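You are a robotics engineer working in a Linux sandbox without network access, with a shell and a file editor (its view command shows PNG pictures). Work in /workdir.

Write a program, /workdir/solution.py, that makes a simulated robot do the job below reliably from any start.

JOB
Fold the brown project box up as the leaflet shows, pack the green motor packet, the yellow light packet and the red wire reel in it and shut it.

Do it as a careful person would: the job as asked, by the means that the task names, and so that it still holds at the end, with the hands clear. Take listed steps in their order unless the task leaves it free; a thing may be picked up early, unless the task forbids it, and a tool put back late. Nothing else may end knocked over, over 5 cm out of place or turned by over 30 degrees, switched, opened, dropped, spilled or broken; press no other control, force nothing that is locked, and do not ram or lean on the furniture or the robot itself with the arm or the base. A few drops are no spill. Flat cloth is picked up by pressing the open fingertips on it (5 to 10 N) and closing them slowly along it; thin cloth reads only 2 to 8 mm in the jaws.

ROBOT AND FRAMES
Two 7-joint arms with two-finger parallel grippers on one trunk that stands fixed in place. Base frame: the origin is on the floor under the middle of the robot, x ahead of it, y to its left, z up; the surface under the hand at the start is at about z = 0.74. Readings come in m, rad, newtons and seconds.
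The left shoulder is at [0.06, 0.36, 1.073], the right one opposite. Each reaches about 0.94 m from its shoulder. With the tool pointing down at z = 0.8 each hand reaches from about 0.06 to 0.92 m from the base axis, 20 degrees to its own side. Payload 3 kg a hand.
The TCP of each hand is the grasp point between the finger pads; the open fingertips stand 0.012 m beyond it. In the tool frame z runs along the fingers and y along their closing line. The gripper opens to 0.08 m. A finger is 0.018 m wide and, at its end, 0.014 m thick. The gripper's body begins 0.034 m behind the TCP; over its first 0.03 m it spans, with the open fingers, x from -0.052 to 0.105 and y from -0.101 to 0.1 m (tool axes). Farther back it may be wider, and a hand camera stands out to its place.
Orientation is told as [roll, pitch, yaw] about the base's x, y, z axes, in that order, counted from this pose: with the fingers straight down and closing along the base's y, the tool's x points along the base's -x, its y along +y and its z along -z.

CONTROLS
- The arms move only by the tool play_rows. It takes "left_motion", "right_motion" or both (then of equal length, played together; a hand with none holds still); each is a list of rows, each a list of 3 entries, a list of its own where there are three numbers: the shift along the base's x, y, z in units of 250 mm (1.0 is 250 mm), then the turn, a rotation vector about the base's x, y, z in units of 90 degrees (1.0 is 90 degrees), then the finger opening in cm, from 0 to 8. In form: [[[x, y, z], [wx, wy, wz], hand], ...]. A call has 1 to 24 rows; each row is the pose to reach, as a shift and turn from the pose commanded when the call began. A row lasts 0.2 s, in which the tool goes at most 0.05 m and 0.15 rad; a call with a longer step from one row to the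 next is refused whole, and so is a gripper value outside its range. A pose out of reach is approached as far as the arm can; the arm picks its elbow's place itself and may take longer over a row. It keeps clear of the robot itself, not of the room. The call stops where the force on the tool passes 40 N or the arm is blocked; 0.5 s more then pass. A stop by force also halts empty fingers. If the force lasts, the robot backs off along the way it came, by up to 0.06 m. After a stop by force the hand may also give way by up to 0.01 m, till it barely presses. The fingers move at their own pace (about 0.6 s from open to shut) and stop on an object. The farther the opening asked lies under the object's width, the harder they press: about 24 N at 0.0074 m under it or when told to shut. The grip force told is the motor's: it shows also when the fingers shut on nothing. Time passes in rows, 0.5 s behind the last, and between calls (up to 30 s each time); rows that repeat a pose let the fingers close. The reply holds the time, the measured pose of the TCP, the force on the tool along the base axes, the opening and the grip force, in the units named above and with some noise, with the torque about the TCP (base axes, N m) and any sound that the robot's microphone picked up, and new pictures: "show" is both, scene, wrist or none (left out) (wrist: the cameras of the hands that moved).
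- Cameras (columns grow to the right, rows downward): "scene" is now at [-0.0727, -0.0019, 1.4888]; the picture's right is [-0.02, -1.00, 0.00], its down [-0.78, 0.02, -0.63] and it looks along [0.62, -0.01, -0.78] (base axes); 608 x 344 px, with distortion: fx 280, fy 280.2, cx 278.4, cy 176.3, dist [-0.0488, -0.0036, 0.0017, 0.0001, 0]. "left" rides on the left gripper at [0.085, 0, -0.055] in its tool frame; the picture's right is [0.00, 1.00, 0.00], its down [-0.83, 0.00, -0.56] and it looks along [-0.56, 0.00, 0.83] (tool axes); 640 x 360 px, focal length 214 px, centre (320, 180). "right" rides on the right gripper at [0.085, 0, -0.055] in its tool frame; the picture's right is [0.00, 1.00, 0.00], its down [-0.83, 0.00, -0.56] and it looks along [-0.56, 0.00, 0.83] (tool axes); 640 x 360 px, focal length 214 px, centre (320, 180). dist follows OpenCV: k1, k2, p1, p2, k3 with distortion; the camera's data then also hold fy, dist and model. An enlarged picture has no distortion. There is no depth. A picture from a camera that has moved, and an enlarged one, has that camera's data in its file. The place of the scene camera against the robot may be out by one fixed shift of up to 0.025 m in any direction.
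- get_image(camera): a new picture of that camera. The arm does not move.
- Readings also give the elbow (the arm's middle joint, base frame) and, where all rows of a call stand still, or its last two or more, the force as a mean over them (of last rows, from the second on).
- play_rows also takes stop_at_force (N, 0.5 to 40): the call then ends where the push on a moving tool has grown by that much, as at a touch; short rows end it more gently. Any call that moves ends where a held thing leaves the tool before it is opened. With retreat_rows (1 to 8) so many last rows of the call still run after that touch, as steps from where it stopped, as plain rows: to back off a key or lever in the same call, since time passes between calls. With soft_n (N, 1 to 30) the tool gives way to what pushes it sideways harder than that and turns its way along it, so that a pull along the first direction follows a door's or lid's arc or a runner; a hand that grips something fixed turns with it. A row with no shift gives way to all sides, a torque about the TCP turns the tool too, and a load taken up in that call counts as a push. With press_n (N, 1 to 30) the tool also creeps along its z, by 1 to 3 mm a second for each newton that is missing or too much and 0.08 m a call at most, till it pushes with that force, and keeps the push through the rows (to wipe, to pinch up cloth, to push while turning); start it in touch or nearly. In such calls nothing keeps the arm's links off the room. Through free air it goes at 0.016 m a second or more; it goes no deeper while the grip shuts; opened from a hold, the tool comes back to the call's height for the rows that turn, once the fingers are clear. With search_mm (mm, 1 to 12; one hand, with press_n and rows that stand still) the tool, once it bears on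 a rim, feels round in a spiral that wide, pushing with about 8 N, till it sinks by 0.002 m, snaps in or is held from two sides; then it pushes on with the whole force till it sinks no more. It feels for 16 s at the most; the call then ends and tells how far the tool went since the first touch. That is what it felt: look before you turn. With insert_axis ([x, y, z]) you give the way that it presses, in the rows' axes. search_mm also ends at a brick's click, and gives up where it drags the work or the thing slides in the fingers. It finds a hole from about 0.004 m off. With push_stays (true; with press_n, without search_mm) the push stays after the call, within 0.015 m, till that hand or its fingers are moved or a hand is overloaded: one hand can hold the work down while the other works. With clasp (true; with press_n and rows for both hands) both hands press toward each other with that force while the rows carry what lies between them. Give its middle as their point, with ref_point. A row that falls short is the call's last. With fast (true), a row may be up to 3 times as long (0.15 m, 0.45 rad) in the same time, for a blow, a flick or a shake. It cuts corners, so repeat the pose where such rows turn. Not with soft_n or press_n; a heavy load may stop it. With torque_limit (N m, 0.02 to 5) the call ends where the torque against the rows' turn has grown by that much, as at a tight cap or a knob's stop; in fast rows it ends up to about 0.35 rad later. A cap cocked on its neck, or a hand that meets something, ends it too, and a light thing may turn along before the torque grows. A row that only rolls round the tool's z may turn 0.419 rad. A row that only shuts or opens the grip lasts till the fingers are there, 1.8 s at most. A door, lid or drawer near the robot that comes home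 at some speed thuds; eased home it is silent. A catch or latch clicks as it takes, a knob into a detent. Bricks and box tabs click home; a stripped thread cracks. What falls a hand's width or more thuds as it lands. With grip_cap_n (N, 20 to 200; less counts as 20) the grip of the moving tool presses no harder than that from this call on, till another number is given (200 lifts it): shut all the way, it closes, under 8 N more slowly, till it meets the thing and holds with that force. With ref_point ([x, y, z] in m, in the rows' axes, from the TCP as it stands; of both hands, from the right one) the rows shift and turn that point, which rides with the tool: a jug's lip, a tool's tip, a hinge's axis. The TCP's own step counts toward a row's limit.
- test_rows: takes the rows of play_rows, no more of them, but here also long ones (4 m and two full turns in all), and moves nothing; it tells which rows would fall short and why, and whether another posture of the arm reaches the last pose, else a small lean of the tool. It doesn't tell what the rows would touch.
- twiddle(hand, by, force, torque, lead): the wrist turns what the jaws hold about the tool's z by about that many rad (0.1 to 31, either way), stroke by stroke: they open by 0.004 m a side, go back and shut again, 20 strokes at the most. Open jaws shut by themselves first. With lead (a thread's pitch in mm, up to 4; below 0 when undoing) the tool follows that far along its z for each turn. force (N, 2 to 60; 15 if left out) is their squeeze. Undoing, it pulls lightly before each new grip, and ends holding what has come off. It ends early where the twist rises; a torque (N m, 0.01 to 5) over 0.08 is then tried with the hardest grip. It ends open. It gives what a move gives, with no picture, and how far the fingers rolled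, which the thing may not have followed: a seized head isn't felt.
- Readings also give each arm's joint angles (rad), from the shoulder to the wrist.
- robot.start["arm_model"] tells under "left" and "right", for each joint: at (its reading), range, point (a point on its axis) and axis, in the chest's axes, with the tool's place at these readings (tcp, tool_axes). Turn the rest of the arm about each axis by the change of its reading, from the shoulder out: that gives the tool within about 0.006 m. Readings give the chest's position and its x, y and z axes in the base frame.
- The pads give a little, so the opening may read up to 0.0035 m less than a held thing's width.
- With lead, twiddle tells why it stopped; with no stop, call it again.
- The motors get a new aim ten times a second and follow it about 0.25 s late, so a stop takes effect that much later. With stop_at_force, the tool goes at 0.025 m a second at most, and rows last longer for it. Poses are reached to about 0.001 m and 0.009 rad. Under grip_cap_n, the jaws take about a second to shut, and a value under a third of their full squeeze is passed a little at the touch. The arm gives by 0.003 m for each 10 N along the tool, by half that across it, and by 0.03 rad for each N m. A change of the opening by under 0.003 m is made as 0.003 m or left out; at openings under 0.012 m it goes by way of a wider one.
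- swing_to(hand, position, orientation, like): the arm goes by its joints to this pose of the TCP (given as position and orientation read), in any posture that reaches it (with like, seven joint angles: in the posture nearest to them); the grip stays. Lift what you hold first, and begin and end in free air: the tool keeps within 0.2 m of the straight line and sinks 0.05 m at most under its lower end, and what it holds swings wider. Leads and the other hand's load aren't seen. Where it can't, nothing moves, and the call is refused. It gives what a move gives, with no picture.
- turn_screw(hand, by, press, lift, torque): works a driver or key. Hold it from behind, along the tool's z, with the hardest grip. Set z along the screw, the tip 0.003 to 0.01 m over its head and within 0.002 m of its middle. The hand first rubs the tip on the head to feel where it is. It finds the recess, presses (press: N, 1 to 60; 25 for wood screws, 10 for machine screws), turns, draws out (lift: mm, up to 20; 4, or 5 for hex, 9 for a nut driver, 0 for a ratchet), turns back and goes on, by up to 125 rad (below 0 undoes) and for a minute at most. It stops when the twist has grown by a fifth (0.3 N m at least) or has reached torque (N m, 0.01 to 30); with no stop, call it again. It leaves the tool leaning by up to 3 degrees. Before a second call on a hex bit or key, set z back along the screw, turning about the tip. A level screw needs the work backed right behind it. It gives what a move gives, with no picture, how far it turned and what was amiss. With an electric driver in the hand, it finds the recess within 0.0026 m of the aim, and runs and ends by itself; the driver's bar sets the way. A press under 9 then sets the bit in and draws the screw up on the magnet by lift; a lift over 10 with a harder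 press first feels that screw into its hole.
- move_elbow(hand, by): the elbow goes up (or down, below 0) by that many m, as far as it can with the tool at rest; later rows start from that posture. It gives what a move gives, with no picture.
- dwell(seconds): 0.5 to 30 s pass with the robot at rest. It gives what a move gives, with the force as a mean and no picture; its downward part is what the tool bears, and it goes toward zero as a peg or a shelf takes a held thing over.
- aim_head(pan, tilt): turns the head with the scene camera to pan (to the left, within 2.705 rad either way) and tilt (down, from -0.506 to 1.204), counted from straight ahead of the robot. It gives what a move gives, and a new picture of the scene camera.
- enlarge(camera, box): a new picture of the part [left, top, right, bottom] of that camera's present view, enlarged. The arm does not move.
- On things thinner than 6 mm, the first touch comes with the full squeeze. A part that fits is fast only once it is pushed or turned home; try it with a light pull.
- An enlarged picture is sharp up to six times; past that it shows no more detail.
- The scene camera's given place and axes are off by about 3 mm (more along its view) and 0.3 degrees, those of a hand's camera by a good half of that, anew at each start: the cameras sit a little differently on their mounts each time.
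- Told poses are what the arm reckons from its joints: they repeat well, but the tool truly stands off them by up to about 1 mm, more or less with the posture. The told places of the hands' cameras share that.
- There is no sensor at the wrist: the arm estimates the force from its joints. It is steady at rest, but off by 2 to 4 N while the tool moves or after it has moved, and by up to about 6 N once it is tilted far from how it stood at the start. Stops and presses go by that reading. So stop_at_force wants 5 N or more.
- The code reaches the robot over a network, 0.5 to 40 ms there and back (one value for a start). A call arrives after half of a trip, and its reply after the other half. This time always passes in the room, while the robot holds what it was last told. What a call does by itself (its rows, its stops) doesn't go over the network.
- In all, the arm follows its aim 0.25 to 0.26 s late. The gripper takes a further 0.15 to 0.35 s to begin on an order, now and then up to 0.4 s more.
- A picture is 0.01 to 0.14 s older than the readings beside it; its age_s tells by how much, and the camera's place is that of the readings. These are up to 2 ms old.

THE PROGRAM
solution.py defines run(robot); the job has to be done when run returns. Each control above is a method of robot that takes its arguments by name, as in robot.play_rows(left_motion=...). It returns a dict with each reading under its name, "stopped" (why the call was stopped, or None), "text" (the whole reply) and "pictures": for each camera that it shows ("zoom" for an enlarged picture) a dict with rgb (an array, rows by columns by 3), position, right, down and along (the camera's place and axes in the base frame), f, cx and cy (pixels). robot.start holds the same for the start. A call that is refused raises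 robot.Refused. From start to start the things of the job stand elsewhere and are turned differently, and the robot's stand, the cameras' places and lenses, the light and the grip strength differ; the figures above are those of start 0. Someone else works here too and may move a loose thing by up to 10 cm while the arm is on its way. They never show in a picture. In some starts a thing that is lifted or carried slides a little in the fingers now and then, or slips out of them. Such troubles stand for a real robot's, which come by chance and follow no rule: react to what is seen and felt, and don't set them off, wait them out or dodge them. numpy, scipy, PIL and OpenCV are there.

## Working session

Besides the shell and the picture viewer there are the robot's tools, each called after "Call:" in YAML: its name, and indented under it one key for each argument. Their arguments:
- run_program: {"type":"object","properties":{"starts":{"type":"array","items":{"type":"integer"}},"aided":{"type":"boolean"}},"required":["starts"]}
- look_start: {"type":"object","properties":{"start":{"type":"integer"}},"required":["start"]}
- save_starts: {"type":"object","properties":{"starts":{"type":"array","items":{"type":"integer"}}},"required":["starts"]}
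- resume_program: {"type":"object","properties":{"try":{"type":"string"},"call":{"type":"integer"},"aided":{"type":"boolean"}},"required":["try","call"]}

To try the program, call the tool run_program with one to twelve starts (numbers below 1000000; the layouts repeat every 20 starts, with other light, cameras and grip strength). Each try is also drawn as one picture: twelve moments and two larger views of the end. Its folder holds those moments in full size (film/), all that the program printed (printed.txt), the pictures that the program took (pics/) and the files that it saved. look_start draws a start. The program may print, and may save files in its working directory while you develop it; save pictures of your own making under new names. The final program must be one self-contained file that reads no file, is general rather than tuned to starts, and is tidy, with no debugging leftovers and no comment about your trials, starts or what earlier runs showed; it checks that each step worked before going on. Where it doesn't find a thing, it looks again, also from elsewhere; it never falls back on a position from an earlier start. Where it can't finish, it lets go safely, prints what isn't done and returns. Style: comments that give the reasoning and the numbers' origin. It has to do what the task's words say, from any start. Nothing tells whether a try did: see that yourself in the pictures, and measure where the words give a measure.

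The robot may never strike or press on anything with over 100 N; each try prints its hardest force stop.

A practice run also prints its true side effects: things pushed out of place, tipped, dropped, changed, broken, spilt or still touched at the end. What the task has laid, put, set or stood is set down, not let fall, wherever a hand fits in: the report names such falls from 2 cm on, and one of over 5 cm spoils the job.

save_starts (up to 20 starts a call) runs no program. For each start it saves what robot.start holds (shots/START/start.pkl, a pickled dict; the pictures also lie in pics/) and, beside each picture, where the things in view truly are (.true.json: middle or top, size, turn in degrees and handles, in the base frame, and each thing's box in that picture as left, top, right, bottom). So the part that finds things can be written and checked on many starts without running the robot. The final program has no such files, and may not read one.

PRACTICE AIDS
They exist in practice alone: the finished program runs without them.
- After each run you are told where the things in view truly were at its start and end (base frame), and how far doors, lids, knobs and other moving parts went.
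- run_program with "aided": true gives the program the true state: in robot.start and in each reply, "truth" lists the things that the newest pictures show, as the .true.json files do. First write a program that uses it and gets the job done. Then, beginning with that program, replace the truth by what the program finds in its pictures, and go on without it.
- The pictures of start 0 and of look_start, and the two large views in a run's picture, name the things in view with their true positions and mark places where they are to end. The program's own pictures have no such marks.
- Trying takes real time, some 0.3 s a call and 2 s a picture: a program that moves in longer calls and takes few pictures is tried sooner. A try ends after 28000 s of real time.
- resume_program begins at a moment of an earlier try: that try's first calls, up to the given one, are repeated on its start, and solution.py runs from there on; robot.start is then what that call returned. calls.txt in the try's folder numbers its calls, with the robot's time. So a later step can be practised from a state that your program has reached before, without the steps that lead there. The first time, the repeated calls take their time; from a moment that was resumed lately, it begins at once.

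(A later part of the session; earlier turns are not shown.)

```bash
cd /workdir; cat src/h_job.py
```

```text
# ---------------------------------------------------------------- the job

SWEEP = 262         # the turning blank reaches 207 from its middle, a packet 35 from its own; 20 to spare
# The fingertips' heights. A thing may slip out, and must then fall by less than 50 mm.
GRIP = 4            # over the underside of a thing that they hold
LOW = 38            # for carrying over the other things, which are 20 high, even if it slides by 14
OVER_WALL = 53      # for carrying over the walls, which are 45.5 high


class Job(Folder):
    def __init__(self, robot):
        super().__init__(robot)
        self.top = self.edge = self.room = self.work = None
        self.load = None                # (hand, the thing that it holds, its pose where it took it)

    def floor(self, point):
        """The height of what a thing lies on there: the box's floor or the table."""
        return 3.0 * np.all(abs(self.box.local(point)[:2]) < [89, 56])

    def sightings(self, item):
        """(picture, where to seek in it, how far): where the thing last was, then all over the table,
        and at last through the hands' cameras, which see round what may hide it."""
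        if item in self.found:
            near = self.found[item].frame.c
            yield self.close_up(near[None], 140), near, 220
        self.stand_back()
        middle = self.box.point(0, MIDDLE)
        for near in (middle + [x, y, 0] for x in (0, 250, -200) for y in (0, 300, -300)):
            yield self.close_up(near[None], 190), near, 300
        for x, y in ((450, 400), (520, 300), (520, 170)):
            self.arms.travel(230, **{hand: Frame(x, y * side, 0).pose(0, 0, 230, ACROSS[hand], 80) for hand, side in SIDE.items()})
            views = [self.picture(hand) for hand in SIDE]
            self.stand_back()
            yield from ((view, middle, 450) for view in views)

    def spot(self, item):
        for view, near, within in self.sightings(item):
            found = find_item(view, item, near, within, self.floor(near))
            if found:
                self.found[item] = found
                return found
        raise Upset(f'the {item.name} is not to be seen')

    def survey(self, number):
        self.find_box()
        self.calibrate()
        self.top = TopView(self.picture('scene'))
        self.edge, self.room = self.top.room(self.box, [self.spot(item).frame.c for item in ITEMS])
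        # The hands reach out to these lines round the blank, whose floor has to lie well on the table.
        lines = np.vstack([[0, MIDDLE] + 245 * unit(np.linspace(-40, 50, 12)).T]
                          + [np.linspace((-60, y), (110, y), 12) for y in (-270, 330)])
        places = self.top.xy[(self.top.xy[..., 0] > self.edge + 120) & (abs(self.top.xy[..., 1] + 50) < 100)]
        room = self.room[tuple(np.moveaxis(self.top.cell(places[:, None] + lines), -1, 0))].min(1)
        # From the arm model: the wrists' places for the near wing, the far wing and the near side, and
        # how far from its shoulder a wrist has to be for the arm neither to meet itself nor to be stretched.
        near_wing, far_wing, near_side = (np.linalg.norm(places + wrist - SHOULDER * [1, side], axis=1)
                                          for wrist, side in (((-210, 235), 1), ((225, 190), 1), ((-155, -32), -1)))
        wanting = np.maximum([300 - near_wing, far_wing - 735, 320 - near_side, 8 - room, 25 - room], 0)
        # All else being equal, both arms work most at ease round x = 525 and y = -50.
        cost = [3, 3, 2, 6, 1] @ wanting + np.linalg.norm((places - [525, -50]) * [0.2, 0.1], axis=1)
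        self.work = Frame(*places[cost.argmin()], 0)
        return True

    def out_of_the_way(self, xy, spare=0):
        """Whether these places are clear of the blank as it slides to its work place and turns."""
        return np.all([np.linalg.norm(xy - frame.point(0, MIDDLE)[:2], axis=-1) > SWEEP + spare
                       for frame in (self.box, self.work)], 0)

    def free_place(self, item, hand, near, allowed):
        """The allowed place on the table nearest to `near` where that hand can set the thing down."""
        xy = self.top.xy
        cost = np.linalg.norm(xy - near[:2], axis=2) + 1000 * ~allowed
        # The hand needs more room behind a thing than beside it: the leaflet stands high.
        cost += 20 * np.maximum(50 - np.minimum(self.room, np.roll(self.room, -20, 0)), 0)
        cost += 20 * np.maximum(self.edge + 45 - xy[..., 0], 0)
        # Pointing down, a hand reaches from 370 to 750 mm from its shoulder with ease.
        cost += 20 * np.maximum(abs(np.linalg.norm(xy - SHOULDER * [1, SIDE[hand]], axis=2) - 560) - 190, 0)
        for other in set(ITEMS) - {item}:
            cost += 20 * np.maximum(90 - np.linalg.norm(xy - self.found[other].frame.c[:2], axis=2), 0)
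        return xy[np.unravel_index(cost.argmin(), cost.shape)]

    def lower(self, hand, q):
        """Goes straight down onto q, feeling its way. Returns by how much it was stopped short."""
        height = self.arms.aim[hand].p[2] - q.p[2]
        touched = self.arms.move(hand, [moved(q, z=z) for z in np.linspace(height, 0, 2 + int(height / 5))[1:]], stop_at_force=8)
        return self.arms.pose(hand).p[2] - q.p[2] if touched else 0

    def grip(self, item, hand, number):
        """Takes the thing across its width, low down: it may slide by 10 mm and still be held."""
        found = self.spot(item)
        self.stand_back(OTHER[hand])

        def over(z):
            # Of the two ways round, the one is taken that has the camera away from the other hand.
            turn = wrap(2 * found.frame.yaw, ACROSS[hand]) / 2 if found.size[0] > found.size[1] else ACROSS[hand]
            floor = self.floor(found.frame.c)
            return Frame(*found.frame.c[:2], turn).pose(0, 0, floor + z, 0, found.size[1] + (9 if floor else 22 - 4 * number))
        # Someone may move the thing while the hand is on its way, so it looks till nothing has changed.
        for _ in range(4):
            if np.linalg.norm(found.frame.c[:2] - SHOULDER * [1, SIDE[hand]]) > 820:
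                raise Upset(f'the {item.name} is out of reach')
            self.arms.travel(70, **{hand: over(62)})
            seen, before = find_item(self.picture(hand), item, found.frame.c, 150, self.floor(found.frame.c)), found
            if not seen:
                self.stand_back(hand)
            found = self.found[item] = seen or self.spot(item)
            if np.linalg.norm(found.frame.c - before.frame.c) < 12:
                break
        else:
            raise Upset(f'the {item.name} does not lie still')
        self.arms.travel(55, **{hand: over(55 if self.floor(found.frame.c) else found.size[2] + 8)})
        if self.lower(hand, over(GRIP)) > 4:
            raise Upset(f'the fingers came down on the {item.name}')
        for _ in range(2):
            self.arms.move(hand, [self.arms.aim[hand]._replace(o=0)])
        if not -6 < self.arms.pose(hand).o - found.size[1] < 4:
            raise Upset(f'the fingers missed the {item.name}')
        self.load = hand, item, self.arms.aim[hand]

    def lift_toward(self, goal):
        """Starts the load on its way to a goal in or beyond the box. It stays low till the walls are
        within 50 mm, and is then seen not to have slid, or it would catch on them."""
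        hand, item, q = self.load
        before, (frame, size) = self.picture(hand), self.found[item]
        way = np.linspace(q.p, goal.p)
        near = np.all(abs(self.box.local(way)[:, :2]) < [139, 106], 1).argmax()
        self.arms.travel(LOW, **{hand: Pose(np.r_[way[near, :2], TABLE + OVER_WALL], goal.R if near else q.R, 0)})
        if drift(before, self.picture(hand), item_solid(frame, size, self.floor(q.p))) > 4:
            raise Upset('the thing has slid in the fingers')

    def set_down(self, q, high):
        """Takes the load to q, with the fingertips `high` over the table, lets go of it there and rises."""
        hand = self.load[0]
        self.arms.travel(high, **{hand: moved(q, z=TABLE + high - q.p[2])})
        # A thing that has slid touches early, but by less than the fingers' hold on it.
        if self.lower(hand, moved(q, z=-0.5)) > 16:
            raise Upset('something is in the way')
        self.unload()
        q = self.arms.aim[hand]._replace(o=self.arms.pose(hand).o + 7)
        self.arms.move(hand, [q])
        self.arms.move(hand, [q] + [moved(q, z=z) for z in (5, 20, 55)])

    def unload(self):
        """The thing is to be sought under the hand from now on."""
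        (hand, item, _), self.load = self.load, None
        self.found[item] = self.found[item]._replace(frame=Frame(*self.arms.pose(hand).p[:2], 0))

    def let_go(self):
        """What a hand still holds is first put back where it was taken; it may well hang lower by now."""
        if self.load and self.arms.pose(self.load[0]).o > 10:
            with suppress(Upset):
                self.set_down(self.load[2], OVER_WALL + 4)
        if self.load:
            self.unload()
        super().let_go()

    def make_room(self, number):
        for item in ITEMS:
            if not self.out_of_the_way(self.spot(item).frame.c[:2]):
                hand = 'left' if self.found[item].frame.c[1] > self.box.point(0, MIDDLE)[1] else 'right'
                self.grip(item, hand, number)
                place = self.free_place(item, hand, self.found[item].frame.c, self.out_of_the_way(self.top.xy, 10))
                self.set_down(Frame(*place, 0).pose(0, 0, GRIP, ACROSS[hand] / 2), LOW)
        self.stand_back()
        return all(self.out_of_the_way(self.spot(item).frame.c[:2]) for item in ITEMS)

    def turn_blank(self, number):
        """Turns and slides the blank to its work place, squeezed between the backs of two fingers."""
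        def hands(slid, turned, x, z):
            yaw = (1 - turned) * self.box.yaw
            middle = slid * self.work.point(0, MIDDLE) + (1 - slid) * self.box.point(0, MIDDLE)
            frame = Frame(*(middle - MIDDLE * about('z', yaw)[:, 1])[:2], yaw)
            return {hand: frame.pose(side * way * (x + BACK), 25 + 10 * side, z, ACROSS[hand], ly=12 * side, ref=(0, HALF * side))
                    for hand, side in SIDE.items()}

        def eased(steps):
            """Shares from 0 to 1 that set off and end gently, so that the arms keep in step."""
            return (1 - cosd(np.linspace(0, 180, 3 + int(steps))[1:])) / 2

        def play(rows):
            self.arms.play({hand: [hands(*row)[hand] for row in rows] for hand in SIDE})
        self.look()
        way = 1 if self.box.yaw > 0 else -1
        self.arms.travel(90, **hands(0, 0, 143, 20))
        self.look()
        # The sides' edges lie at 131.5. Pressed in by 3.5 mm each and raised a little, they don't slip.
        low = CLEAR[number % len(CLEAR)]
        play([(0, 0, 143, 8), (0, 0, 143, 3), (0, 0, 139, low + 1)] + [(0, 0, x, low) for x in (135, 132, 130, 128)])
        # It slides first, so that the corners sweep where there is room.
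        distance = np.linalg.norm(self.box.point(0, MIDDLE) - self.work.point(0, MIDDLE))
        play([(0, 0, 128, 2), (0, 0, 128, 4)] + [(share, 0, 128, 4) for share in eased(distance / 10)])
        play([(1, share, 128, 4) for share in eased(abs(self.box.yaw) / 5)])
        play([(1, 1, x, z) for x, z in ((128, 2.5), (128, 1.5), (132, 1.5), (138, 2.5), (138, 70))])
        self.box = self.work
        self.step_aside(*SIDE)
        self.look()
        return abs(self.box.yaw) < 7 and np.linalg.norm(self.box.c - self.work.c) < 12 + 4 * number

    def in_front(self, xy, spare=0):
        """Whether these places lie before the front wall, with room for the right hand's fingers."""
        return (xy - self.box.c[:2]) @ self.box.R[:2, 1] < -95 - spare

    def bring_round(self, number):
        """Once the lid is up it bars the left hand's way, so all things go to the right one's side."""
        self.release()
        for item in ITEMS:
            if not self.in_front(self.spot(item).frame.c[:2]):
                self.grip(item, 'left', number)
                place = self.free_place(item, 'left', self.box.point(item.slot[0], -120), self.in_front(self.top.xy, 20))
                goal = Frame(*place, 0).pose(0, 0, GRIP, ACROSS['left'])
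                self.lift_toward(goal)
                self.set_down(goal, OVER_WALL)
                self.step_aside('left')
        self.step_aside('right')
        self.look()
        return all(self.in_front(self.spot(item).frame.c[:2]) for item in ITEMS)

    def packed(self, item, slack):
        """Whether the thing lies flat in its slot."""
        self.step_aside('right')
        self.look()
        frame, size = self.spot(item)
        return size == item.size and np.linalg.norm(frame.c - self.box.point(*item.slot)) < slack

    def pack(self, item, number):
        self.release()
        if not self.packed(item, 7 + 3 * number):
            self.grip(item, 'right', number)
            self.lift_toward(self.box.pose(*item.slot, 0, ACROSS['right']))
            self.look()
            self.set_down(self.box.pose(*item.slot, 3 + GRIP, ACROSS['right']), OVER_WALL)
            return self.packed(item, 7 + 3 * number)
        return True

    def check_packing(self, number):
        return all(self.floor(self.spot(item).frame.c) or self.pack(item, number) for item in ITEMS)

    def steps(self):
        """(what, step, the creases that it moves), in the leaflet's order."""
        yield 'find the blank and the things', self.survey
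        yield 'clear the table round the blank', self.make_room
        yield 'turn the blank', self.turn_blank
        for end in (1, -1):
            yield f'fold the {END[end]}side', partial(self.fold_side, end), END[end] + 'side'
        for end in END:
            yield f'fold the {END[end]}front ear', partial(self.fold_ear, end, -1), END[end] + 'side', END[end] + 'front ear'
        yield 'raise the front wall', self.raise_front_wall, 'front wall'
        yield 'lock the front wall', self.roll_front_wall, 'front wall', 'wall top', 'inner wall'
        for end in END:
            yield f'fold the {END[end]}back ear', partial(self.fold_ear, end, 1), END[end] + 'back ear'
        yield 'bring the things round to the front', self.bring_round
        yield 'raise the back wall', self.raise_back_wall, 'lid', 'back wall'
        for end in END:
            yield f'fold the {END[end]}wing', partial(self.fold_wing, end), 'lid', 'back wall', END[end] + 'wing'
        yield 'fold the flap', self.fold_flap, 'lid', 'back wall', 'flap'
        for item in ITEMS:
            yield f'pack the {item.name}', partial(self.pack, item)
        yield 'see that all is packed', self.check_packing
        yield 'shut the box', self.shut, 'lid', 'back wall'


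def run(robot):
    job = Job(robot)
    steps = list(job.steps())
    try:
        while steps:
            job.attempt(*steps[0])
            steps.pop(0)
    except GiveUp:
        print('Not done: ' + '; '.join(step[0] for step in steps) + '.')
        job.let_go()
    try:
        job.stand_back()
    except Upset as trouble:
        print(f'The hands could not stand back: {trouble}.')
```

```bash
cd /workdir; cat src/c_model.py; cat src/d_find.py
```

```text
# ---------------------------------------------------------------- the blank

def whole(*half):
    """An outline from its right half."""
    return np.array([*half, *[(-x, y) for x, y in half[::-1]]], float)


def panels():
    """name: (parent, a point of the crease, the crease's direction, convex outline) of the flat
    blank, measured in rectified close-ups. The card is 3 thick and bends about its middle."""
    found = {'floor': (None, (0, 0), (1, 0), whole((89, -56.6), (89, 56.6))),
             'front wall': ('floor', (0, -56.6), (-1, 0), whole((90.3, -99.6), (90.3, -56.6))),
             'wall top': ('front wall', (0, -99.6), (-1, 0), whole((86.5, -106.5), (86.5, -99.6))),
             'inner wall': ('wall top', (0, -106.5), (-1, 0), whole((83.7, -145.5), (86.5, -106.5))),
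             'back wall': ('floor', (0, 56.6), (1, 0), whole((89, 56.6), (89, 99.6))),
             'lid': ('back wall', (0, 99.6), (1, 0), whole((84.7, 99.6), (84.7, 202.7))),
             'flap': ('lid', (0, 202.7), (1, 0), whole((79, 202.7), (67, 237.3)))}
    for s, end in ((-1, 'near '), (1, 'far ')):
        for name, parent, point, axis, outline in (
                ('side', 'floor', (89, 0), (0, -s), ((89, -53), (131.5, -53), (131.5, 53), (89, 53))),
                ('front ear', end + 'side', (0, -53), (-1, 0),
                 ((93, -53), (93, -107.6), (121, -107.6), (130, -87), (130, -53))),
                ('back ear', end + 'side', (0, 53), (1, 0),
                 ((93, 53), (130, 53), (130, 86), (120.5, 103.5), (93, 103.5))),
                ('tab', 'inner wall', (0, -145.5), (-1, 0), ((32, -145.5), (34, -148.7), (66, -148.7), (68, -145.5))),
                ('wing', 'lid', (84.7, 0), (0, -s),
                 ((84.7, 105), (98, 111.5), (110, 128), (120, 146.5), (120, 183), (84.7, 196)))):
            found[end + name] = (parent, (s * point[0], point[1]), axis, np.array(outline, float) * [s, 1])
    return found


PANELS = panels()


def folded(angles):
    """name: (R, t) that takes a panel from the flat blank to its place at these crease angles."""
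    placed = {None: (np.eye(3), np.zeros(3))}
    for name, (parent, point, axis, _) in PANELS.items():
        R, t = placed[parent]
        turn = matrix(np.radians(angles.get(name, 0.0)) * np.array([*axis, 0.0]))
        point = np.array([*point, 1.5])
        placed[name] = (R @ turn, R @ (point - turn @ point) + t)
    return placed


def slab(outline, height):
    return np.array([[x, y, z] for z in (0.0, height) for x, y in outline])


def silhouette(view, solids):
    cover = np.zeros(view.light.shape, np.uint8)
    for corners in solids:
        uv = np.clip(view.project(corners), -5000, 5000)
        cv2.fillConvexPoly(cover, cv2.convexHull(np.round(16 * uv).astype(np.int32)), 1, shift=4)
    return cover


def rim(view, solids):
    """Points along the joint silhouette of convex solids, given by their corners.

    Each is (solid, corner, next corner, share of the way between them) and comes with its
    outward normal in the picture."""
    points, normals, pixels = [], [], []
    for k, corners in enumerate(solids):
        uv = np.clip(view.project(corners), -5000, 5000)
        hull = cv2.convexHull(uv.astype(np.float32), returnPoints=False).ravel()
        for i, j in zip(hull, np.roll(hull, -1)):
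            along = uv[j] - uv[i]
            count = int(np.linalg.norm(along) / 5)
            for share in (np.arange(count) + 0.5) / max(count, 1):
                points.append((k, i, j, share))
                normals.append(np.array([along[1], -along[0]]) / np.linalg.norm(along))
                pixels.append(uv[i] + share * along)
    points, normals, pixels = np.reshape(points, (-1, 4)), np.reshape(normals, (-1, 2)), np.reshape(pixels, (-1, 2))
    cover = silhouette(view, solids).astype(np.float32)
    free = np.all([view.sample(cover, pixels + d * normals) < 0.1 for d in (2.5, 5, 8)], 0)
    return points[free], normals[free]


def on_rim(points, solids):
    first = np.cumsum([0] + [len(s) for s in solids])[points[:, 0].astype(int)]
    corners, share = np.vstack(solids), points[:, 3:]
    return corners[first + points[:, 1].astype(int)] * (1 - share) + corners[first + points[:, 2].astype(int)] * share


def edge_offsets(image, uv, normals, reach, contrast):
    """How far along each normal `image` falls most steeply; nan where it falls by less than
    `contrast`, as where a hand is in the way."""
    steps = np.arange(-reach - 3, reach + 3.01, 0.5)
    across = normals[:, ::-1] * [1, -1]
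    profile = np.mean([View.sample(image, (uv + t * across)[:, None] + steps[:, None] * normals[:, None])
                       for t in (-2, 0, 2)], 0)
    seen = ~np.isnan(profile).any(1)
    profile = np.nan_to_num(profile)
    slope = -ndimage.gaussian_filter1d(profile, 2, axis=1, order=1, mode='nearest')
    rows, at = np.arange(len(uv)), slope[:, 6:-6].argmax(1) + 6
    before, peak, after = (slope[rows, at + d] for d in (-1, 0, 1))
    fine = np.clip((after - before) / (2 * np.maximum(2 * peak - before - after, 1e-9)), -1, 1)
    seen &= (profile[rows, at - 6] - profile[rows, at + 6] > contrast) & (peak >= np.maximum(before, after))
    return np.where(seen, steps[at] + 0.5 * fine, np.nan)


def align(views, shape, start, spread, reaches, contrast=0.17):
    """Moves a model onto the edges in pictures (robust Gauss-Newton).

    views: (view, image that is high on the thing, its camera's fix as a function of the unknowns).
    shape: the model's solids as a function of the unknowns, which are held to `start` by `spread`.
    reaches: how far edges are sought in each round, in mm.
    Returns the unknowns and, for each view, the share of the rim that has an edge within 1.5 mm."""
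    start, spread = np.array(start, float), np.array(spread, float)
    x = start.copy()
    for reach in reaches:
        nudged = [x + 0.01 * d for d in np.diag(spread)]
        solids, others = shape(x), [shape(y) for y in nudged]
        rows, misses = [], []
        for view, image, fix in views:
            view.fix = fix(x)
            points, normals = rim(view, solids)
            if not len(points):
                return x, np.zeros(len(views))
            places = on_rim(points, solids)
            uv, scale = view.project(places), view.scale(places.mean(0))
            misses.append(edge_offsets(image, uv, normals, max(2.5, round(reach * scale)), contrast) / scale)
            rows.append(np.transpose([((view.project(on_rim(points, s), fix(y)) - uv) * normals).sum(1)
                                      for s, y in zip(others, nudged)]) / (0.01 * scale))
        # Neighbouring points share their errors: a picture is worth some 60 measurements to 1 mm.
        worth = np.concatenate([~np.isnan(miss) * min(1, 60 / len(miss)) for miss in misses])
        J, miss, step = np.vstack(rows), np.nan_to_num(np.concatenate(misses)), np.zeros(len(x))
        for soft in (reach, reach / 2, reach / 4, reach / 4):
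            weight = worth / (1 + ((miss - J @ step) / max(soft, 0.8)) ** 2) ** 2
            step = np.linalg.solve(J.T @ (weight[:, None] * J) + np.eye(len(x)),
                                   J.T @ (weight * miss) - (x - start) / spread)
        x = x + step * spread
    return x, np.array([np.mean(abs(miss - J @ step) < 1.5) for miss, J in zip(misses, rows)])


def box_solids(frame, angles):
    placed = folded(angles)
    return [frame.place(slab(panel[3], 3.0) @ placed[name][0].T + placed[name][1]) for name, panel in PANELS.items()]


# ---------------------------------------------------------------- finding things

CARD_HUE = np.array([0.15, 0.18])
MIDDLE = 44.0       # Y of the flat blank's middle


def table_look(view):
    """The table's hue and brightness. Most of what lies in front of the robot is bare table, so
    the commonest hue there is its hue."""
    x, y = np.meshgrid(np.arange(370, 770, 4.0), np.arange(-380, 380, 4.0))
    seen = view.sample(np.dstack([view.hue, view.light]), view.project(np.dstack([x, y, np.full_like(x, TABLE)])))
    seen = seen[~np.isnan(seen[..., 0])]
    look = np.median(seen, 0)
    for _ in range(6):
        look = np.median(seen[np.linalg.norm((seen - look)[:, :2], axis=1) < 0.07], 0)
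    return look[:2], look[2]


def card_and_table(hue):
    """Where hues are those of card, of bare table and of the robot. Card that lies in the shade
    of card is up to twice as brown; the robot is grey, so less brown than the table."""
    brown = hue @ CARD_HUE / (CARD_HUE @ CARD_HUE)
    off = abs(hue @ [CARD_HUE[1], -CARD_HUE[0]]) / np.linalg.norm(CARD_HUE)
    return (brown > 0.5) & (brown < 2.4) & (off < 0.1), (abs(brown) < 0.27) & (off < 0.05), brown < -0.35


class BoxView:
    """A picture of the box, to be held against the model."""

    def __init__(self, view):
        self.view = view
        self.card, self.bare, robot = card_and_table(view.hue)
        self.patches = ndimage.label(self.card)[0]
        self.brown = np.where(ndimage.binary_opening(robot), np.nan, view.brown)
        self.cut = self.brown - view.light / 2      # cut edges are both browner and darker than faces
        self.plain = np.minimum(self.brown, CARD_HUE.sum())     # without the dark seams

    def misfit(self, frame, angles, slack=0):
        """The area (mm2) where card shows in place of table or table in place of card, leaving out
        what lies within `slack` pixels of the model's outline. Brown that hangs together with
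        nothing in that outline, as the leaflet's drawings, is not the box's."""
        cover = silhouette(self.view, box_solids(frame, angles))
        kernel = np.ones((2 * slack + 1,) * 2, np.uint8)
        ours = np.bincount(self.patches[self.card & (cover > 0)], minlength=self.patches.max() + 1) > 0
        wrong = self.bare & (cv2.erode(cover, kernel) > 0) | ours[self.patches] & (cv2.dilate(cover, kernel) == 0)
        return wrong.sum() / self.view.scale(frame.c) ** 2

    def cut_edges(self, frame, angles, name):
        """The length (mm) over which that panel's edges lie on lines that look like cut edges."""
        total, scale = 0.0, self.view.scale(frame.c)
        uv = self.view.project(box_solids(frame, angles)[list(PANELS).index(name)].reshape(2, -1, 3).mean(0))
        for a, b in zip(uv, np.roll(uv, -1, 0)):
            length = np.linalg.norm(b - a)
            pieces = int(length / scale / 8)      # the flutes make a dash every 8 mm or so
            if pieces:
                line = np.linspace(a, b, 8 * pieces).reshape(pieces, 8, 2)
                normal = (b - a)[::-1] * [1, -1] / length
                left, on, right = (View.sample(self.cut, line + 3.2 * scale * d * normal).mean(1) for d in (-1, 0, 1))
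                total += 8 * np.nansum(np.clip((on - np.maximum(left, right)) / 0.2, 0, 1))
        return total

    def crease(self, frame, angles, name):
        """The angles with that crease's fitted anew. The lid's direction shows much better than the
        back wall's, so it is kept while that is tried."""
        def turned(angle):
            lid = angles.get('lid', 0) + (angles.get(name, 0) - angle) * (name == 'back wall')
            return {**angles, 'lid': lid, name: angle}

        def fit(angle):
            # Where a panel shows only by its edge, the angle that was expected wins a near tie.
            score = -self.misfit(frame, turned(angle)) / 10 - 0.15 * abs(angle - angles.get(name, 0))
            # Once the lid is down, the seams round it would pass for its edges.
            return score + (self.cut_edges(frame, turned(angle), name) if angles.get('lid', 0) < 70 else 0)
        rough = max(np.arange(-14 if name.endswith(' ear') else 0, 126, 2.0), key=fit)
        return turned(max(rough + np.arange(-1.5, 2, 0.5), key=fit))

    def place(self, frame, angles, loose, reaches):
        """The box's frame, with the `loose` creases left some play, and the share of its outline that fits."""
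        def shape(x):
            return box_solids(Frame(*x[:3]), {**angles, **dict(zip(loose, x[3:]))})
        x, share = align([(self.view, self.plain if reaches[0] > 5 else self.brown, lambda x: self.view.fix)], shape,
                         [*frame.c[:2], frame.yaw, *map(angles.get, loose)],
                         [reaches[0], reaches[0], reaches[0] / 2] + [3] * len(loose), reaches)
        return Frame(*x[:3]), share[0]


class TopView:
    """The table as seen from straight above, with rows along x and columns along y."""
    STEP = 4.0

    def __init__(self, view):
        x, y = np.meshgrid(np.arange(120, 1100, self.STEP), np.arange(-700, 700, self.STEP), indexing='ij')
        self.xy, self.eye = np.dstack([x, y]), view.place
        uv = view.project(np.dstack([x, y, np.full_like(x, TABLE)]))
        hue = np.nan_to_num(view.sample(view.hue, uv), nan=9.0)
        light = np.nan_to_num(view.sample(ndimage.gaussian_filter(view.light, 1), uv))
        self.card = card_and_table(hue)[0]
        # The floor has the table's hue but little more than half its brightness.
        self.bare = card_and_table(ndimage.gaussian_filter(hue, (1, 1, 0)))[1] & (light > table_look(view)[1] - 0.3)

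    def cell(self, point):
        cell = np.round((np.asarray(point)[..., :2] - self.xy[0, 0]) / self.STEP).astype(int)
        return np.clip(cell, 0, np.array(self.card.shape) - 1)

    def cover(self, frame, angles):
        """The cells that the box hides from the camera."""
        mask = np.zeros(self.card.shape, np.uint8)
        for corners in box_solids(frame, angles):
            shadow = self.eye + (corners - self.eye) * (TABLE - self.eye[2]) / (corners[:, 2:] - self.eye[2])
            cv2.fillConvexPoly(mask, cv2.convexHull(self.cell(shadow)[:, ::-1].astype(np.int32)), 1)
        return mask > 0

    def box(self, angles, near):
        """The box's rough place, by matching the shape that it would show at `near`, and the share
        of that shape that matches."""
        best, half = (0.0, None), 62
        row, column = self.cell(near)
        card = np.pad(self.card, half).astype(np.float32)
        for yaw in range(0, 360, 5):
            shift = about('z', yaw)[:2, 1] * MIDDLE
            mask = np.pad(self.cover(Frame(*(self.xy[row, column] - shift), yaw), angles), half)
            mask = mask[row:row + 2 * half + 1, column:column + 2 * half + 1]
            pattern = 2.0 * mask - ndimage.binary_dilation(mask, iterations=5)
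            score = cv2.matchTemplate(card, pattern.astype(np.float32), cv2.TM_CCORR) / mask.sum()
            if score.max() > best[0]:
                best = (score.max(), Frame(*(self.xy[np.unravel_index(score.argmax(), score.shape)] - shift), yaw))
        return best[::-1]

    def room(self, frame, spots):
        """The x of the table's front edge and, for each cell, how far it is from the other edges
        and from all but the job's things (below zero: how far within them)."""
        ours = self.cover(frame, {})
        for spot in spots:
            ours |= np.linalg.norm(self.xy - spot[:2], axis=2) < 45
        table = ndimage.binary_opening(self.bare, iterations=2)
        # The things' shadows count as table too.
        parts, _ = ndimage.label(table | ndimage.binary_dilation(ours, iterations=4))
        free = parts == parts[tuple(self.cell(frame.c))]
        edge = ((free & table).sum(1) > 200 / self.STEP).argmax()
        free[:edge + 4] = True
        free = ndimage.binary_closing(np.pad(free, 2, 'edge'), iterations=2)[2:-2, 2:-2]
        # The table's front face and its rounded edge show as the first 20 mm.
        return self.xy[edge, 0, 0] + 20, self.STEP * (ndimage.distance_transform_edt(free) - ndimage.distance_transform_edt(~free))


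# A thing's pixels are those whose hue, weighed by `tint`, passes `least`: about halfway between its
# own and those of card and table. The slots keep 4 mm between things, fingers and walls.
Item = namedtuple('Item', 'name size tint least slot')
ITEMS = (Item('green motor packet', (58, 38, 20), (-1.0, 0.0), 0.22, (37, -13)),
         Item('yellow light packet', (55, 36, 18), (-0.3, 1.0), 0.36, (-37, -13)),
         Item('red wire reel', (42, 42, 20), (1.0, -0.6), 0.3, (0, 32)))
Found = namedtuple('Found', 'frame size')       # the frame's X runs along the thing's length


def item_solid(frame, size, floor):
    if size[0] == size[1]:
        # Only the reel's label and wire are red; its white flanges stand 3 mm beyond them.
        outline = (size[0] / 2 - 3) * unit(np.arange(0, 360, 30)).T
    else:
        outline = whole((size[0] / 2, -size[1] / 2), (size[0] / 2, size[1] / 2))
    return frame.place(slab(outline, size[2]) + [0, 0, floor])


def overlap(a, b):
    """Shared area over joint area of two convex outlines."""
    a, b = (cv2.convexHull(np.float32(points)) for points in (a, b))
    shared = cv2.intersectConvexConvex(a, b)[0]
    return shared / max(cv2.contourArea(a) + cv2.contourArea(b) - shared, 1.0)


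def lettering(view):
    """The picture's fine detail."""
    return ndimage.gaussian_filter(view.light, 1) - ndimage.gaussian_filter(view.light, 2.5)


def patches(view, item, gap):
    """(outline, handicap) of each patch in the thing's colour; `gap` pixels of lettering are bridged."""
    tints = {other: view.hue @ np.float32(other.tint) / other.least for other in ITEMS}
    tint, rough = tints[item], abs(lettering(view)) > 0.03
    # Near black, hues are mere grain; and blue would pass for green.
    likely = (tint == np.max(list(tints.values()), 0)) & (view.light > 2.6) & (view.hue[..., 1] > -0.29)
    # Glare may wash out much of a glossy packet, so a patch may also grow into half the tint.
    for mask, handicap in ((likely & (tint > 1), 0), (likely & (tint > 0.5), 0.12)):
        parts, _ = ndimage.label(ndimage.binary_dilation(ndimage.binary_opening(mask), iterations=gap))
        for k, window in enumerate(ndimage.find_objects(parts), 1):
            own = mask[window] & (parts[window] == k)
            pixels = np.argwhere(own)[:, ::-1] + [window[1].start, window[0].start]
            cut_off = pixels.min() < 2 or (pixels + 2 >= mask.shape[::-1]).any()
            if len(pixels) >= 15 and not cut_off and np.mean(tint[window][own] > 1) > 0.25:
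                # A hand may cut a piece of a packet's size out of the green shirt. But that is plain, whereas
                # lettering roughens about half of a thing.
                inside = ndimage.binary_erosion(ndimage.binary_fill_holes(parts[window] == k), iterations=gap + 3)
                plain = rough[window][inside].sum() < 0.42 * inside.sum()
                yield cv2.convexHull(np.float32(pixels))[:, 0], handicap + 0.22 * plain


def find_item(view, item, near, within, floor=0.0):
    """The thing of that colour and shape that lies within this distance of `near`, or None."""
    length, width, height = item.size
    lying = [item.size] if length == width else [item.size, (length, height, width)]
    best = (0.6, None)
    for hull, handicap in patches(view, item, max(1, round(3 * view.scale(near)))):
        for size in lying:
            place = view.on_plane((hull.min(0) + hull.max(0)) / 2, TABLE + floor + size[2] / 2)
            if np.linalg.norm((place - near)[:2]) > within:
                continue
            for yaw in range(0, 180, 10):
                frame = Frame(*place[:2], yaw)
                # A packet is taken to stand on its side only where that fits clearly better.
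                score = overlap(hull, view.project(item_solid(frame, size, floor))) - handicap - 0.08 * (size != item.size)
                if score > best[0]:
                    best = (score, Found(frame, size))
    if best[1] is None:
        return None
    frame, size = best[1]
    # Blur makes a thing look a little larger or smaller: with its size left free, opposite edges count alike.
    x, _ = align([(view, view.hue @ np.float32(item.tint), lambda x: view.fix)],
                 lambda x: [item_solid(Frame(*x[:3]), np.multiply(size, [x[3], x[3], 1]), floor)],
                 [*frame.c[:2], frame.yaw, 1], (3, 3, 8, 0.06), (6, 4, 3), 0.2)
    return Found(Frame(*x[:3]), size)


def drift(before, after, solid, reach=24):
    """By how many mm the lettering on this solid has moved from one picture to the next."""
    a, b = (np.tanh(30 * lettering(view)) for view in (before, after))
    inside = ndimage.binary_erosion(silhouette(before, [solid]), iterations=4)
    rows, columns = ndimage.find_objects(inside.astype(int))[0]
    window = np.pad(b, reach)[rows.start:rows.stop + 2 * reach, columns.start:columns.stop + 2 * reach]
    score = cv2.matchTemplate(window, (a * inside)[rows, columns], cv2.TM_CCORR)
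    return np.linalg.norm(np.subtract(np.unravel_index(score.argmax(), score.shape), reach)) / before.scale(solid.mean(0))
```

```bash
cd /workdir; cat dev/build; cat dev/lg; cat dev/hook.py; cat dev/ed.py; cat dev/v0.py; ls runs | tail -30
```

```text
#!/usr/bin/env python3
# build [final] [until=WORDS] [from=RUNDIR:WORDS] [v] [extra=FILE]
import sys, glob, re
o=dict((a.split('=',1)+[1])[:2] for a in sys.argv[1:])
s=''.join(open(f).read() for f in sorted(glob.glob('/workdir/src/?_*.py')))
if 'final' not in o:
    states=[]
    for spec in o.get('from','').split(',') if 'from' in o else []:
        run,frm=spec.split(':'); f=sorted(glob.glob('/workdir/runs/%s/state_*%s*.b64'%(run,frm.replace(' ','_'))))[0]; states.append((open(f).read(),frm)); print(f)
    s+='\n\nSTATES=%r\nUNTIL=%r\nVERBOSE=%r\n'%(states,o.get('until'),int(o.get('v',0)))+open('/workdir/dev/hook.py').read()
    if 'extra' in o: s+=open('/workdir/dev/'+o['extra']).read()
compile(s,'solution.py','exec'); open('/workdir/solution.py','w').write(s); print(len(s.split('\n')),'lines')
#!/bin/bash
# lg RUN START FROM TO
f=$(ls -d /workdir/runs/$1*_start$2)/log.txt
sed -n "/$3/,/${4:-NEVER}/p" $f | grep -v 'stops so far' | sed 's/stopped in //; s/the force on the tool //; s/(the readings are.*now //; s/; the commanded pose[^l]*l[i ]* l /  l /; s/PRINT While trying to /! /' | cut -c1-${W:-190}


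# ================= development hook (not part of the final program)
import pickle, zlib, base64, os
np.set_printoptions(precision=1, suppress=True, linewidth=250)
OURS = ['brown project box'] + [i.name for i in ITEMS]
class Dev: n = 0; truth = {}; fresh = set(); log = open('log.txt', 'w'); t = 0; job = None; frm = None
def L(*a): print('#%d t%.0f' % (Dev.n, Dev.t), *a, file=Dev.log, flush=True)
def tname(n): return 'brown project box ' + n.replace('near wing', 'left lid wing').replace('far wing', 'right lid wing').replace('near ', 'left ').replace('far ', 'right ').replace('flap', 'lid flap')
def ab(n): return {'floor': 'FL', 'flap': 'Fp', 'lid': 'Li', 'far wing': 'fW', 'near wing': 'nW'}.get(n) or ''.join(w[0] if w in ('near', 'far') else w[0].upper() for w in n.split())
def tangles(): return {n: Dev.truth[tname(n)]['now'] for n in PANELS if tname(n) in Dev.truth}
def tbox():
    b = Dev.truth.get('brown project box')
    return b and Frame(b['centre'][0] * 1000, b['centre'][1] * 1000, b['yaw'])
def note(r):
    Dev.t = r.get('time_s', Dev.t); Dev.fresh = set()
    for t in r.get('truth') or []:
        old = Dev.truth.get(t['name'])
        if old and t['name'] in OURS and np.linalg.norm(np.subtract(t['centre'], old['centre'])) > .02 and min(np.linalg.norm(np.subtract(t['centre'], Dev.job.arms.readings[h + '_position'])) for h in SIDE) > .05 and 'inside' not in t['name']:
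            L('MOVED', t['name'], old['centre'], t['centre'])
        Dev.truth[t['name']] = t; Dev.fresh.add(t['name'])
_call = Arms.call
def call(self, control, **a):
    r = _call(self, control, **a); Dev.n += 1; note(r)
    if r.get('stopped'): L('STOP', r['stopped'][:110], hands())
    for l in r['text'].split('\n'):
        if l.startswith('heard'): L(l[:100])
    if control == 'play_rows':
        for l in r['text'].split('\n'):
            if not re.match(r'(left_|right_|chest|head|time_s|heard|stopped|truth|(left|right) joints allow|played|nothing|stops so far)', l) and l.strip(): L('TEXT', l[:300])
    if VERBOSE and control in ('play_rows', 'dwell'): L('   ', hands(), angs(), joints(self) if VERBOSE > 1 else '')
    return r
Arms.call = call
_play = Arms.play
def joints(self): return ' '.join('%s[%s] e%s' % (h[0], I(np.degrees(self.readings[h + '_joint angles'])), I(1000 * np.array(self.readings[h + '_elbow']))) for h in SIDE)
def play(self, ways, **k):
    try: return _play(self, ways, **k)
    except Upset as u:
        if 'short' in str(u):
            L('SHORT', hands(), 'lag', [I(self.lag(h)) for h in ways], joints(self))
            try: L('TEST', self.robot.test_rows(**{h + '_motion': [[[0, 0, 0], [0, 0, 0], self.aim[h].o / 10]] for h in ways})['text'][:400]); Dev.n += 1
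            except Exception as e: L('TEST', e)
        raise
Arms.play = play
I = lambda v: ','.join('%d' % round(x) for x in v)
def hands():
    j = Dev.job; F = tbox() or j.box
    return ' '.join('%s %s o%.0f F%s' % (h[0], I(F.local(j.arms.pose(h).p)), j.arms.pose(h).o, I(np.array(j.arms.readings[h + '_contact_force']) @ F.R)) for h in SIDE)
def angs(): return ' '.join('%s%.0f' % (ab(n), a) for n, a in tangles().items() if abs(a) > 1.5 and not (n in Dev.job.locked and abs(a - 90) < 3.5))
def err():
    j = Dev.job; T = tbox()
    return 'box %s y%.1f' % (I(j.box.c[:2]), j.box.yaw) + (' e%s %.1f' % (T.local(j.box.c)[:2], wrap(j.box.yaw - T.yaw)) + (' TILT%g' % Dev.truth['brown project box']['tilt'] if Dev.truth['brown project box']['tilt'] else '') if T else '')
_place = BoxView.place
def place(self, frame, angles, loose, reaches):
    r = _place(self, frame, angles, loose, reaches); Dev.share = r[1]; Dev.mis = self.misfit(r[0], angles, 4); return r
BoxView.place = place
_look = Bench.look
def look(self, *creases):
    self.follow(); before = dict(box=(*self.box.c[:2], self.box.yaw), angles=dict(self.angles), loose=self.loose(), creases=creases, fix=self.fix['scene'], hue=self.white, held=bool(self.held))
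    try: _look(self, *creases)
    finally:
        T = tangles(); B = tbox()
        pickle.dump(dict(before, truth=T, tbox=B and (*B.c[:2], B.yaw)), open('look_%03d.pkl' % Dev.n, 'wb'))
        L('look', err(), 'sh%.2f mis%.0f' % (Dev.share, Dev.mis), ' '.join('%s=%.0f/%s' % (ab(n), self.angles.get(n, 0), '%.0f' % T[n] if n in T else '?') for n in creases), '|', angs() if creases else '')
Bench.look = look
_align = align
def align(views, *a, **k):
    x, s = _align(views, *a, **k)
    if len(views) > 3: L('calib', (100 * s).round(), x[3:6], x[6:9] * 1000, x[9:12], x[15:18])
    return x, s
_find = find_item
def find_item(view, item, near, within, floor=0.0):
    f = _find(view, item, near, within, floor); t = Dev.truth.get(item.name)
    L('find', item.name.split()[0], 'f%.0f' % view.picture['f'], f and '%s y%.0f h%d' % (I(f.frame.c[:2]), f.frame.yaw, f.size[2]), t and f and 'e%s %.0f' % (f.frame.c[:2] - np.array(t['centre'][:2]) * 1000, wrap(2 * (f.frame.yaw - t['yaw'])) / 2), t and 'z%.0f t%g' % (t['centre'][2] * 1000 - 740, t['tilt']))
    return f
Job.find_item = staticmethod(find_item)
_edge = Folder.press_edge
def press_edge(self, *a):
    f = _edge(self, *a); L('edge felt %.1f' % f, hands()); return f
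Folder.press_edge = press_edge
_print = print
def print(*a, **k):
    if 'file' not in k: L('PRINT', *a)
    _print(*a, **k)
_drift = drift
def drift(*a):
    d = _drift(*a); j = Dev.job; t = Dev.truth.get(j.load[1].name); L('drift %.1f' % d, t and 'hang %.1f' % (j.arms.pose(j.load[0]).p[2] - 1000 * t['foot_top_z'][0])); return d
def freeze(j):
    fr = lambda F: F and (*F.c[:2], F.yaw)
    return dict(n=Dev.n, t=Dev.t, fix=j.fix, hue=j.white, box=fr(j.box), angles=j.angles, locked=j.locked, work=fr(j.work), edge=j.edge, room=None if j.room is None else np.clip(j.room, -100, 100).astype('i1'),
                found={i.name: (fr(f.frame), f.size) for i, f in j.found.items() if f}, held=j.held and (*j.held[:2], tuple(j.held[2]), fr(j.held[3])), aim={h: tuple(q) for h, q in j.arms.aim.items()}, clicks=j.arms.clicks,
                scene=j.scene and {k: v for k, v in j.scene.picture.items() if k != 'rgb'}, truth=Dev.truth)
def thaw(j, s):
    Dev.n = s['n']; Dev.truth = s['truth']; j.fix = s['fix']; j.white = s["hue"] if isinstance(s["hue"], dict) else {c: np.array(s["hue"], float) for c in j.fix}; j.box = Frame(*s['box']); j.angles = s['angles']; j.locked = s['locked']; j.work = Frame(*s['work']); j.edge = s['edge']; j.room = s['room'].astype(float)
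    j.found = {i: Found(Frame(*s['found'][i.name][0]), s['found'][i.name][1]) for i in ITEMS if i.name in s['found']}
    j.held = s['held'] and (*s['held'][:2], Pose(*s['held'][2]), Frame(*s['held'][3])); j.arms.aim = {h: Pose(*q) for h, q in s['aim'].items()}; j.arms.clicks = s['clicks']
    j.scene = View(dict(s['scene'], rgb=np.full((344, 608, 3), 99, "u1")), j.fix["scene"], np.zeros(2)); j.top = TopView(j.scene)
_attempt = Bench.attempt
def attempt(self, what, *a, **k):
    if Dev.job is None:
        Dev.job = self; note(self.arms.readings)
        if STATES and self.arms.readings['time_s'] > 0:
            ss = [(pickle.loads(zlib.decompress(base64.b64decode(s))), w) for s, w in STATES]
            s, Dev.frm = min(ss, key=lambda sw: sum(np.linalg.norm(sw[0]['aim'][h][0] - self.arms.pose(h).p) for h in SIDE) + abs(sw[0].get('t', Dev.t) - Dev.t))
            thaw(self, s)
    if Dev.frm and Dev.frm not in what: return
    Dev.frm = None
    open('state_%03d_%s.b64' % (Dev.n, what.replace(' ', '_')), 'wb').write(base64.b64encode(zlib.compress(pickle.dumps(freeze(self)))))
    if UNTIL and UNTIL in what: L('END', err(), angs()); raise StopIteration
    L('==', what, joints(self.arms) if VERBOSE else ''); _attempt(self, what, *a, **k)
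    if 'things' in what: L('work', I(self.work.c[:2]), 'edge', self.edge, err())
Bench.attempt = attempt
_run = run
def run(robot):
    try: _run(robot)
    except StopIteration: return
    Dev.job.box_view(Dev.job.box, 60); B = tbox()
    L('FINAL', err(), angs(), B and [(I(B.local(np.array(t['centre']) * 1000)), t['tilt']) for t in [Dev.truth.get(i.name) for i in ITEMS] if t])
def sub(f,a,b):
    p='/workdir/'+(f if '/' in f else 'src/'+[x for x in __import__('os').listdir('/workdir/src') if x.startswith(f+'_')][0]); s=open(p).read()
    assert s.count(a)>=1,(f,a); open(p,'w').write(s.replace(a,b))
    if s.count(a)>1: print('note: %d matches'%s.count(a),a[:50])
def cut(f,a,b,new):
    p='/workdir/'+(f if '/' in f else 'src/'+[x for x in __import__('os').listdir('/workdir/src') if x.startswith(f+'_')][0]); s=open(p).read()
    i=s.index(a); j=s.index(b,i) if b else len(s); open(p,'w').write(s[:i]+new+s[j:])
import pickle, glob, json, numpy as np, cv2
from PIL import Image
def start(n):
    s=pickle.load(open(f'/workdir/shots/{n}/start.pkl','rb')); T={}
    for f in glob.glob(f'/workdir/shots/{n}/pics/*.true.json'):
        for t in json.load(open(f))['things']: T[t['name']]=t
    return s,T
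def loadpic(f):
    c=json.load(open(f[:-3]+'json')); c['rgb']=np.array(Image.open(f).convert('RGB')); return c
def sheet(ims,cols,name='/workdir/pics/m.png'):
    h=max(i.shape[0] for i in ims); w=max(i.shape[1] for i in ims); rows=(len(ims)+cols-1)//cols
    o=np.zeros((rows*h,cols*w,3),'u1')
    for k,i in enumerate(ims):
        if i.ndim==2: i=np.dstack([i]*3)
        o[(k//cols)*h:(k//cols)*h+i.shape[0],(k%cols)*w:(k%cols)*w+i.shape[1]]=np.clip(i,0,255)
    Image.fromarray(o).save(name)
077_start1
077_start3
077_start4
077_start5
077_start6
078_start1
079_start5
080_start1
080_start10
080_start19
080_start4
080_start5
080_start6
081_start19
082_start19
083_start19
084_start11
084_start12
084_start13
084_start14
084_start8
084_start9
087_start1002
087_start1003
087_start1029
087_start11
087_start12
087_start16
087_start17
087_start18
```

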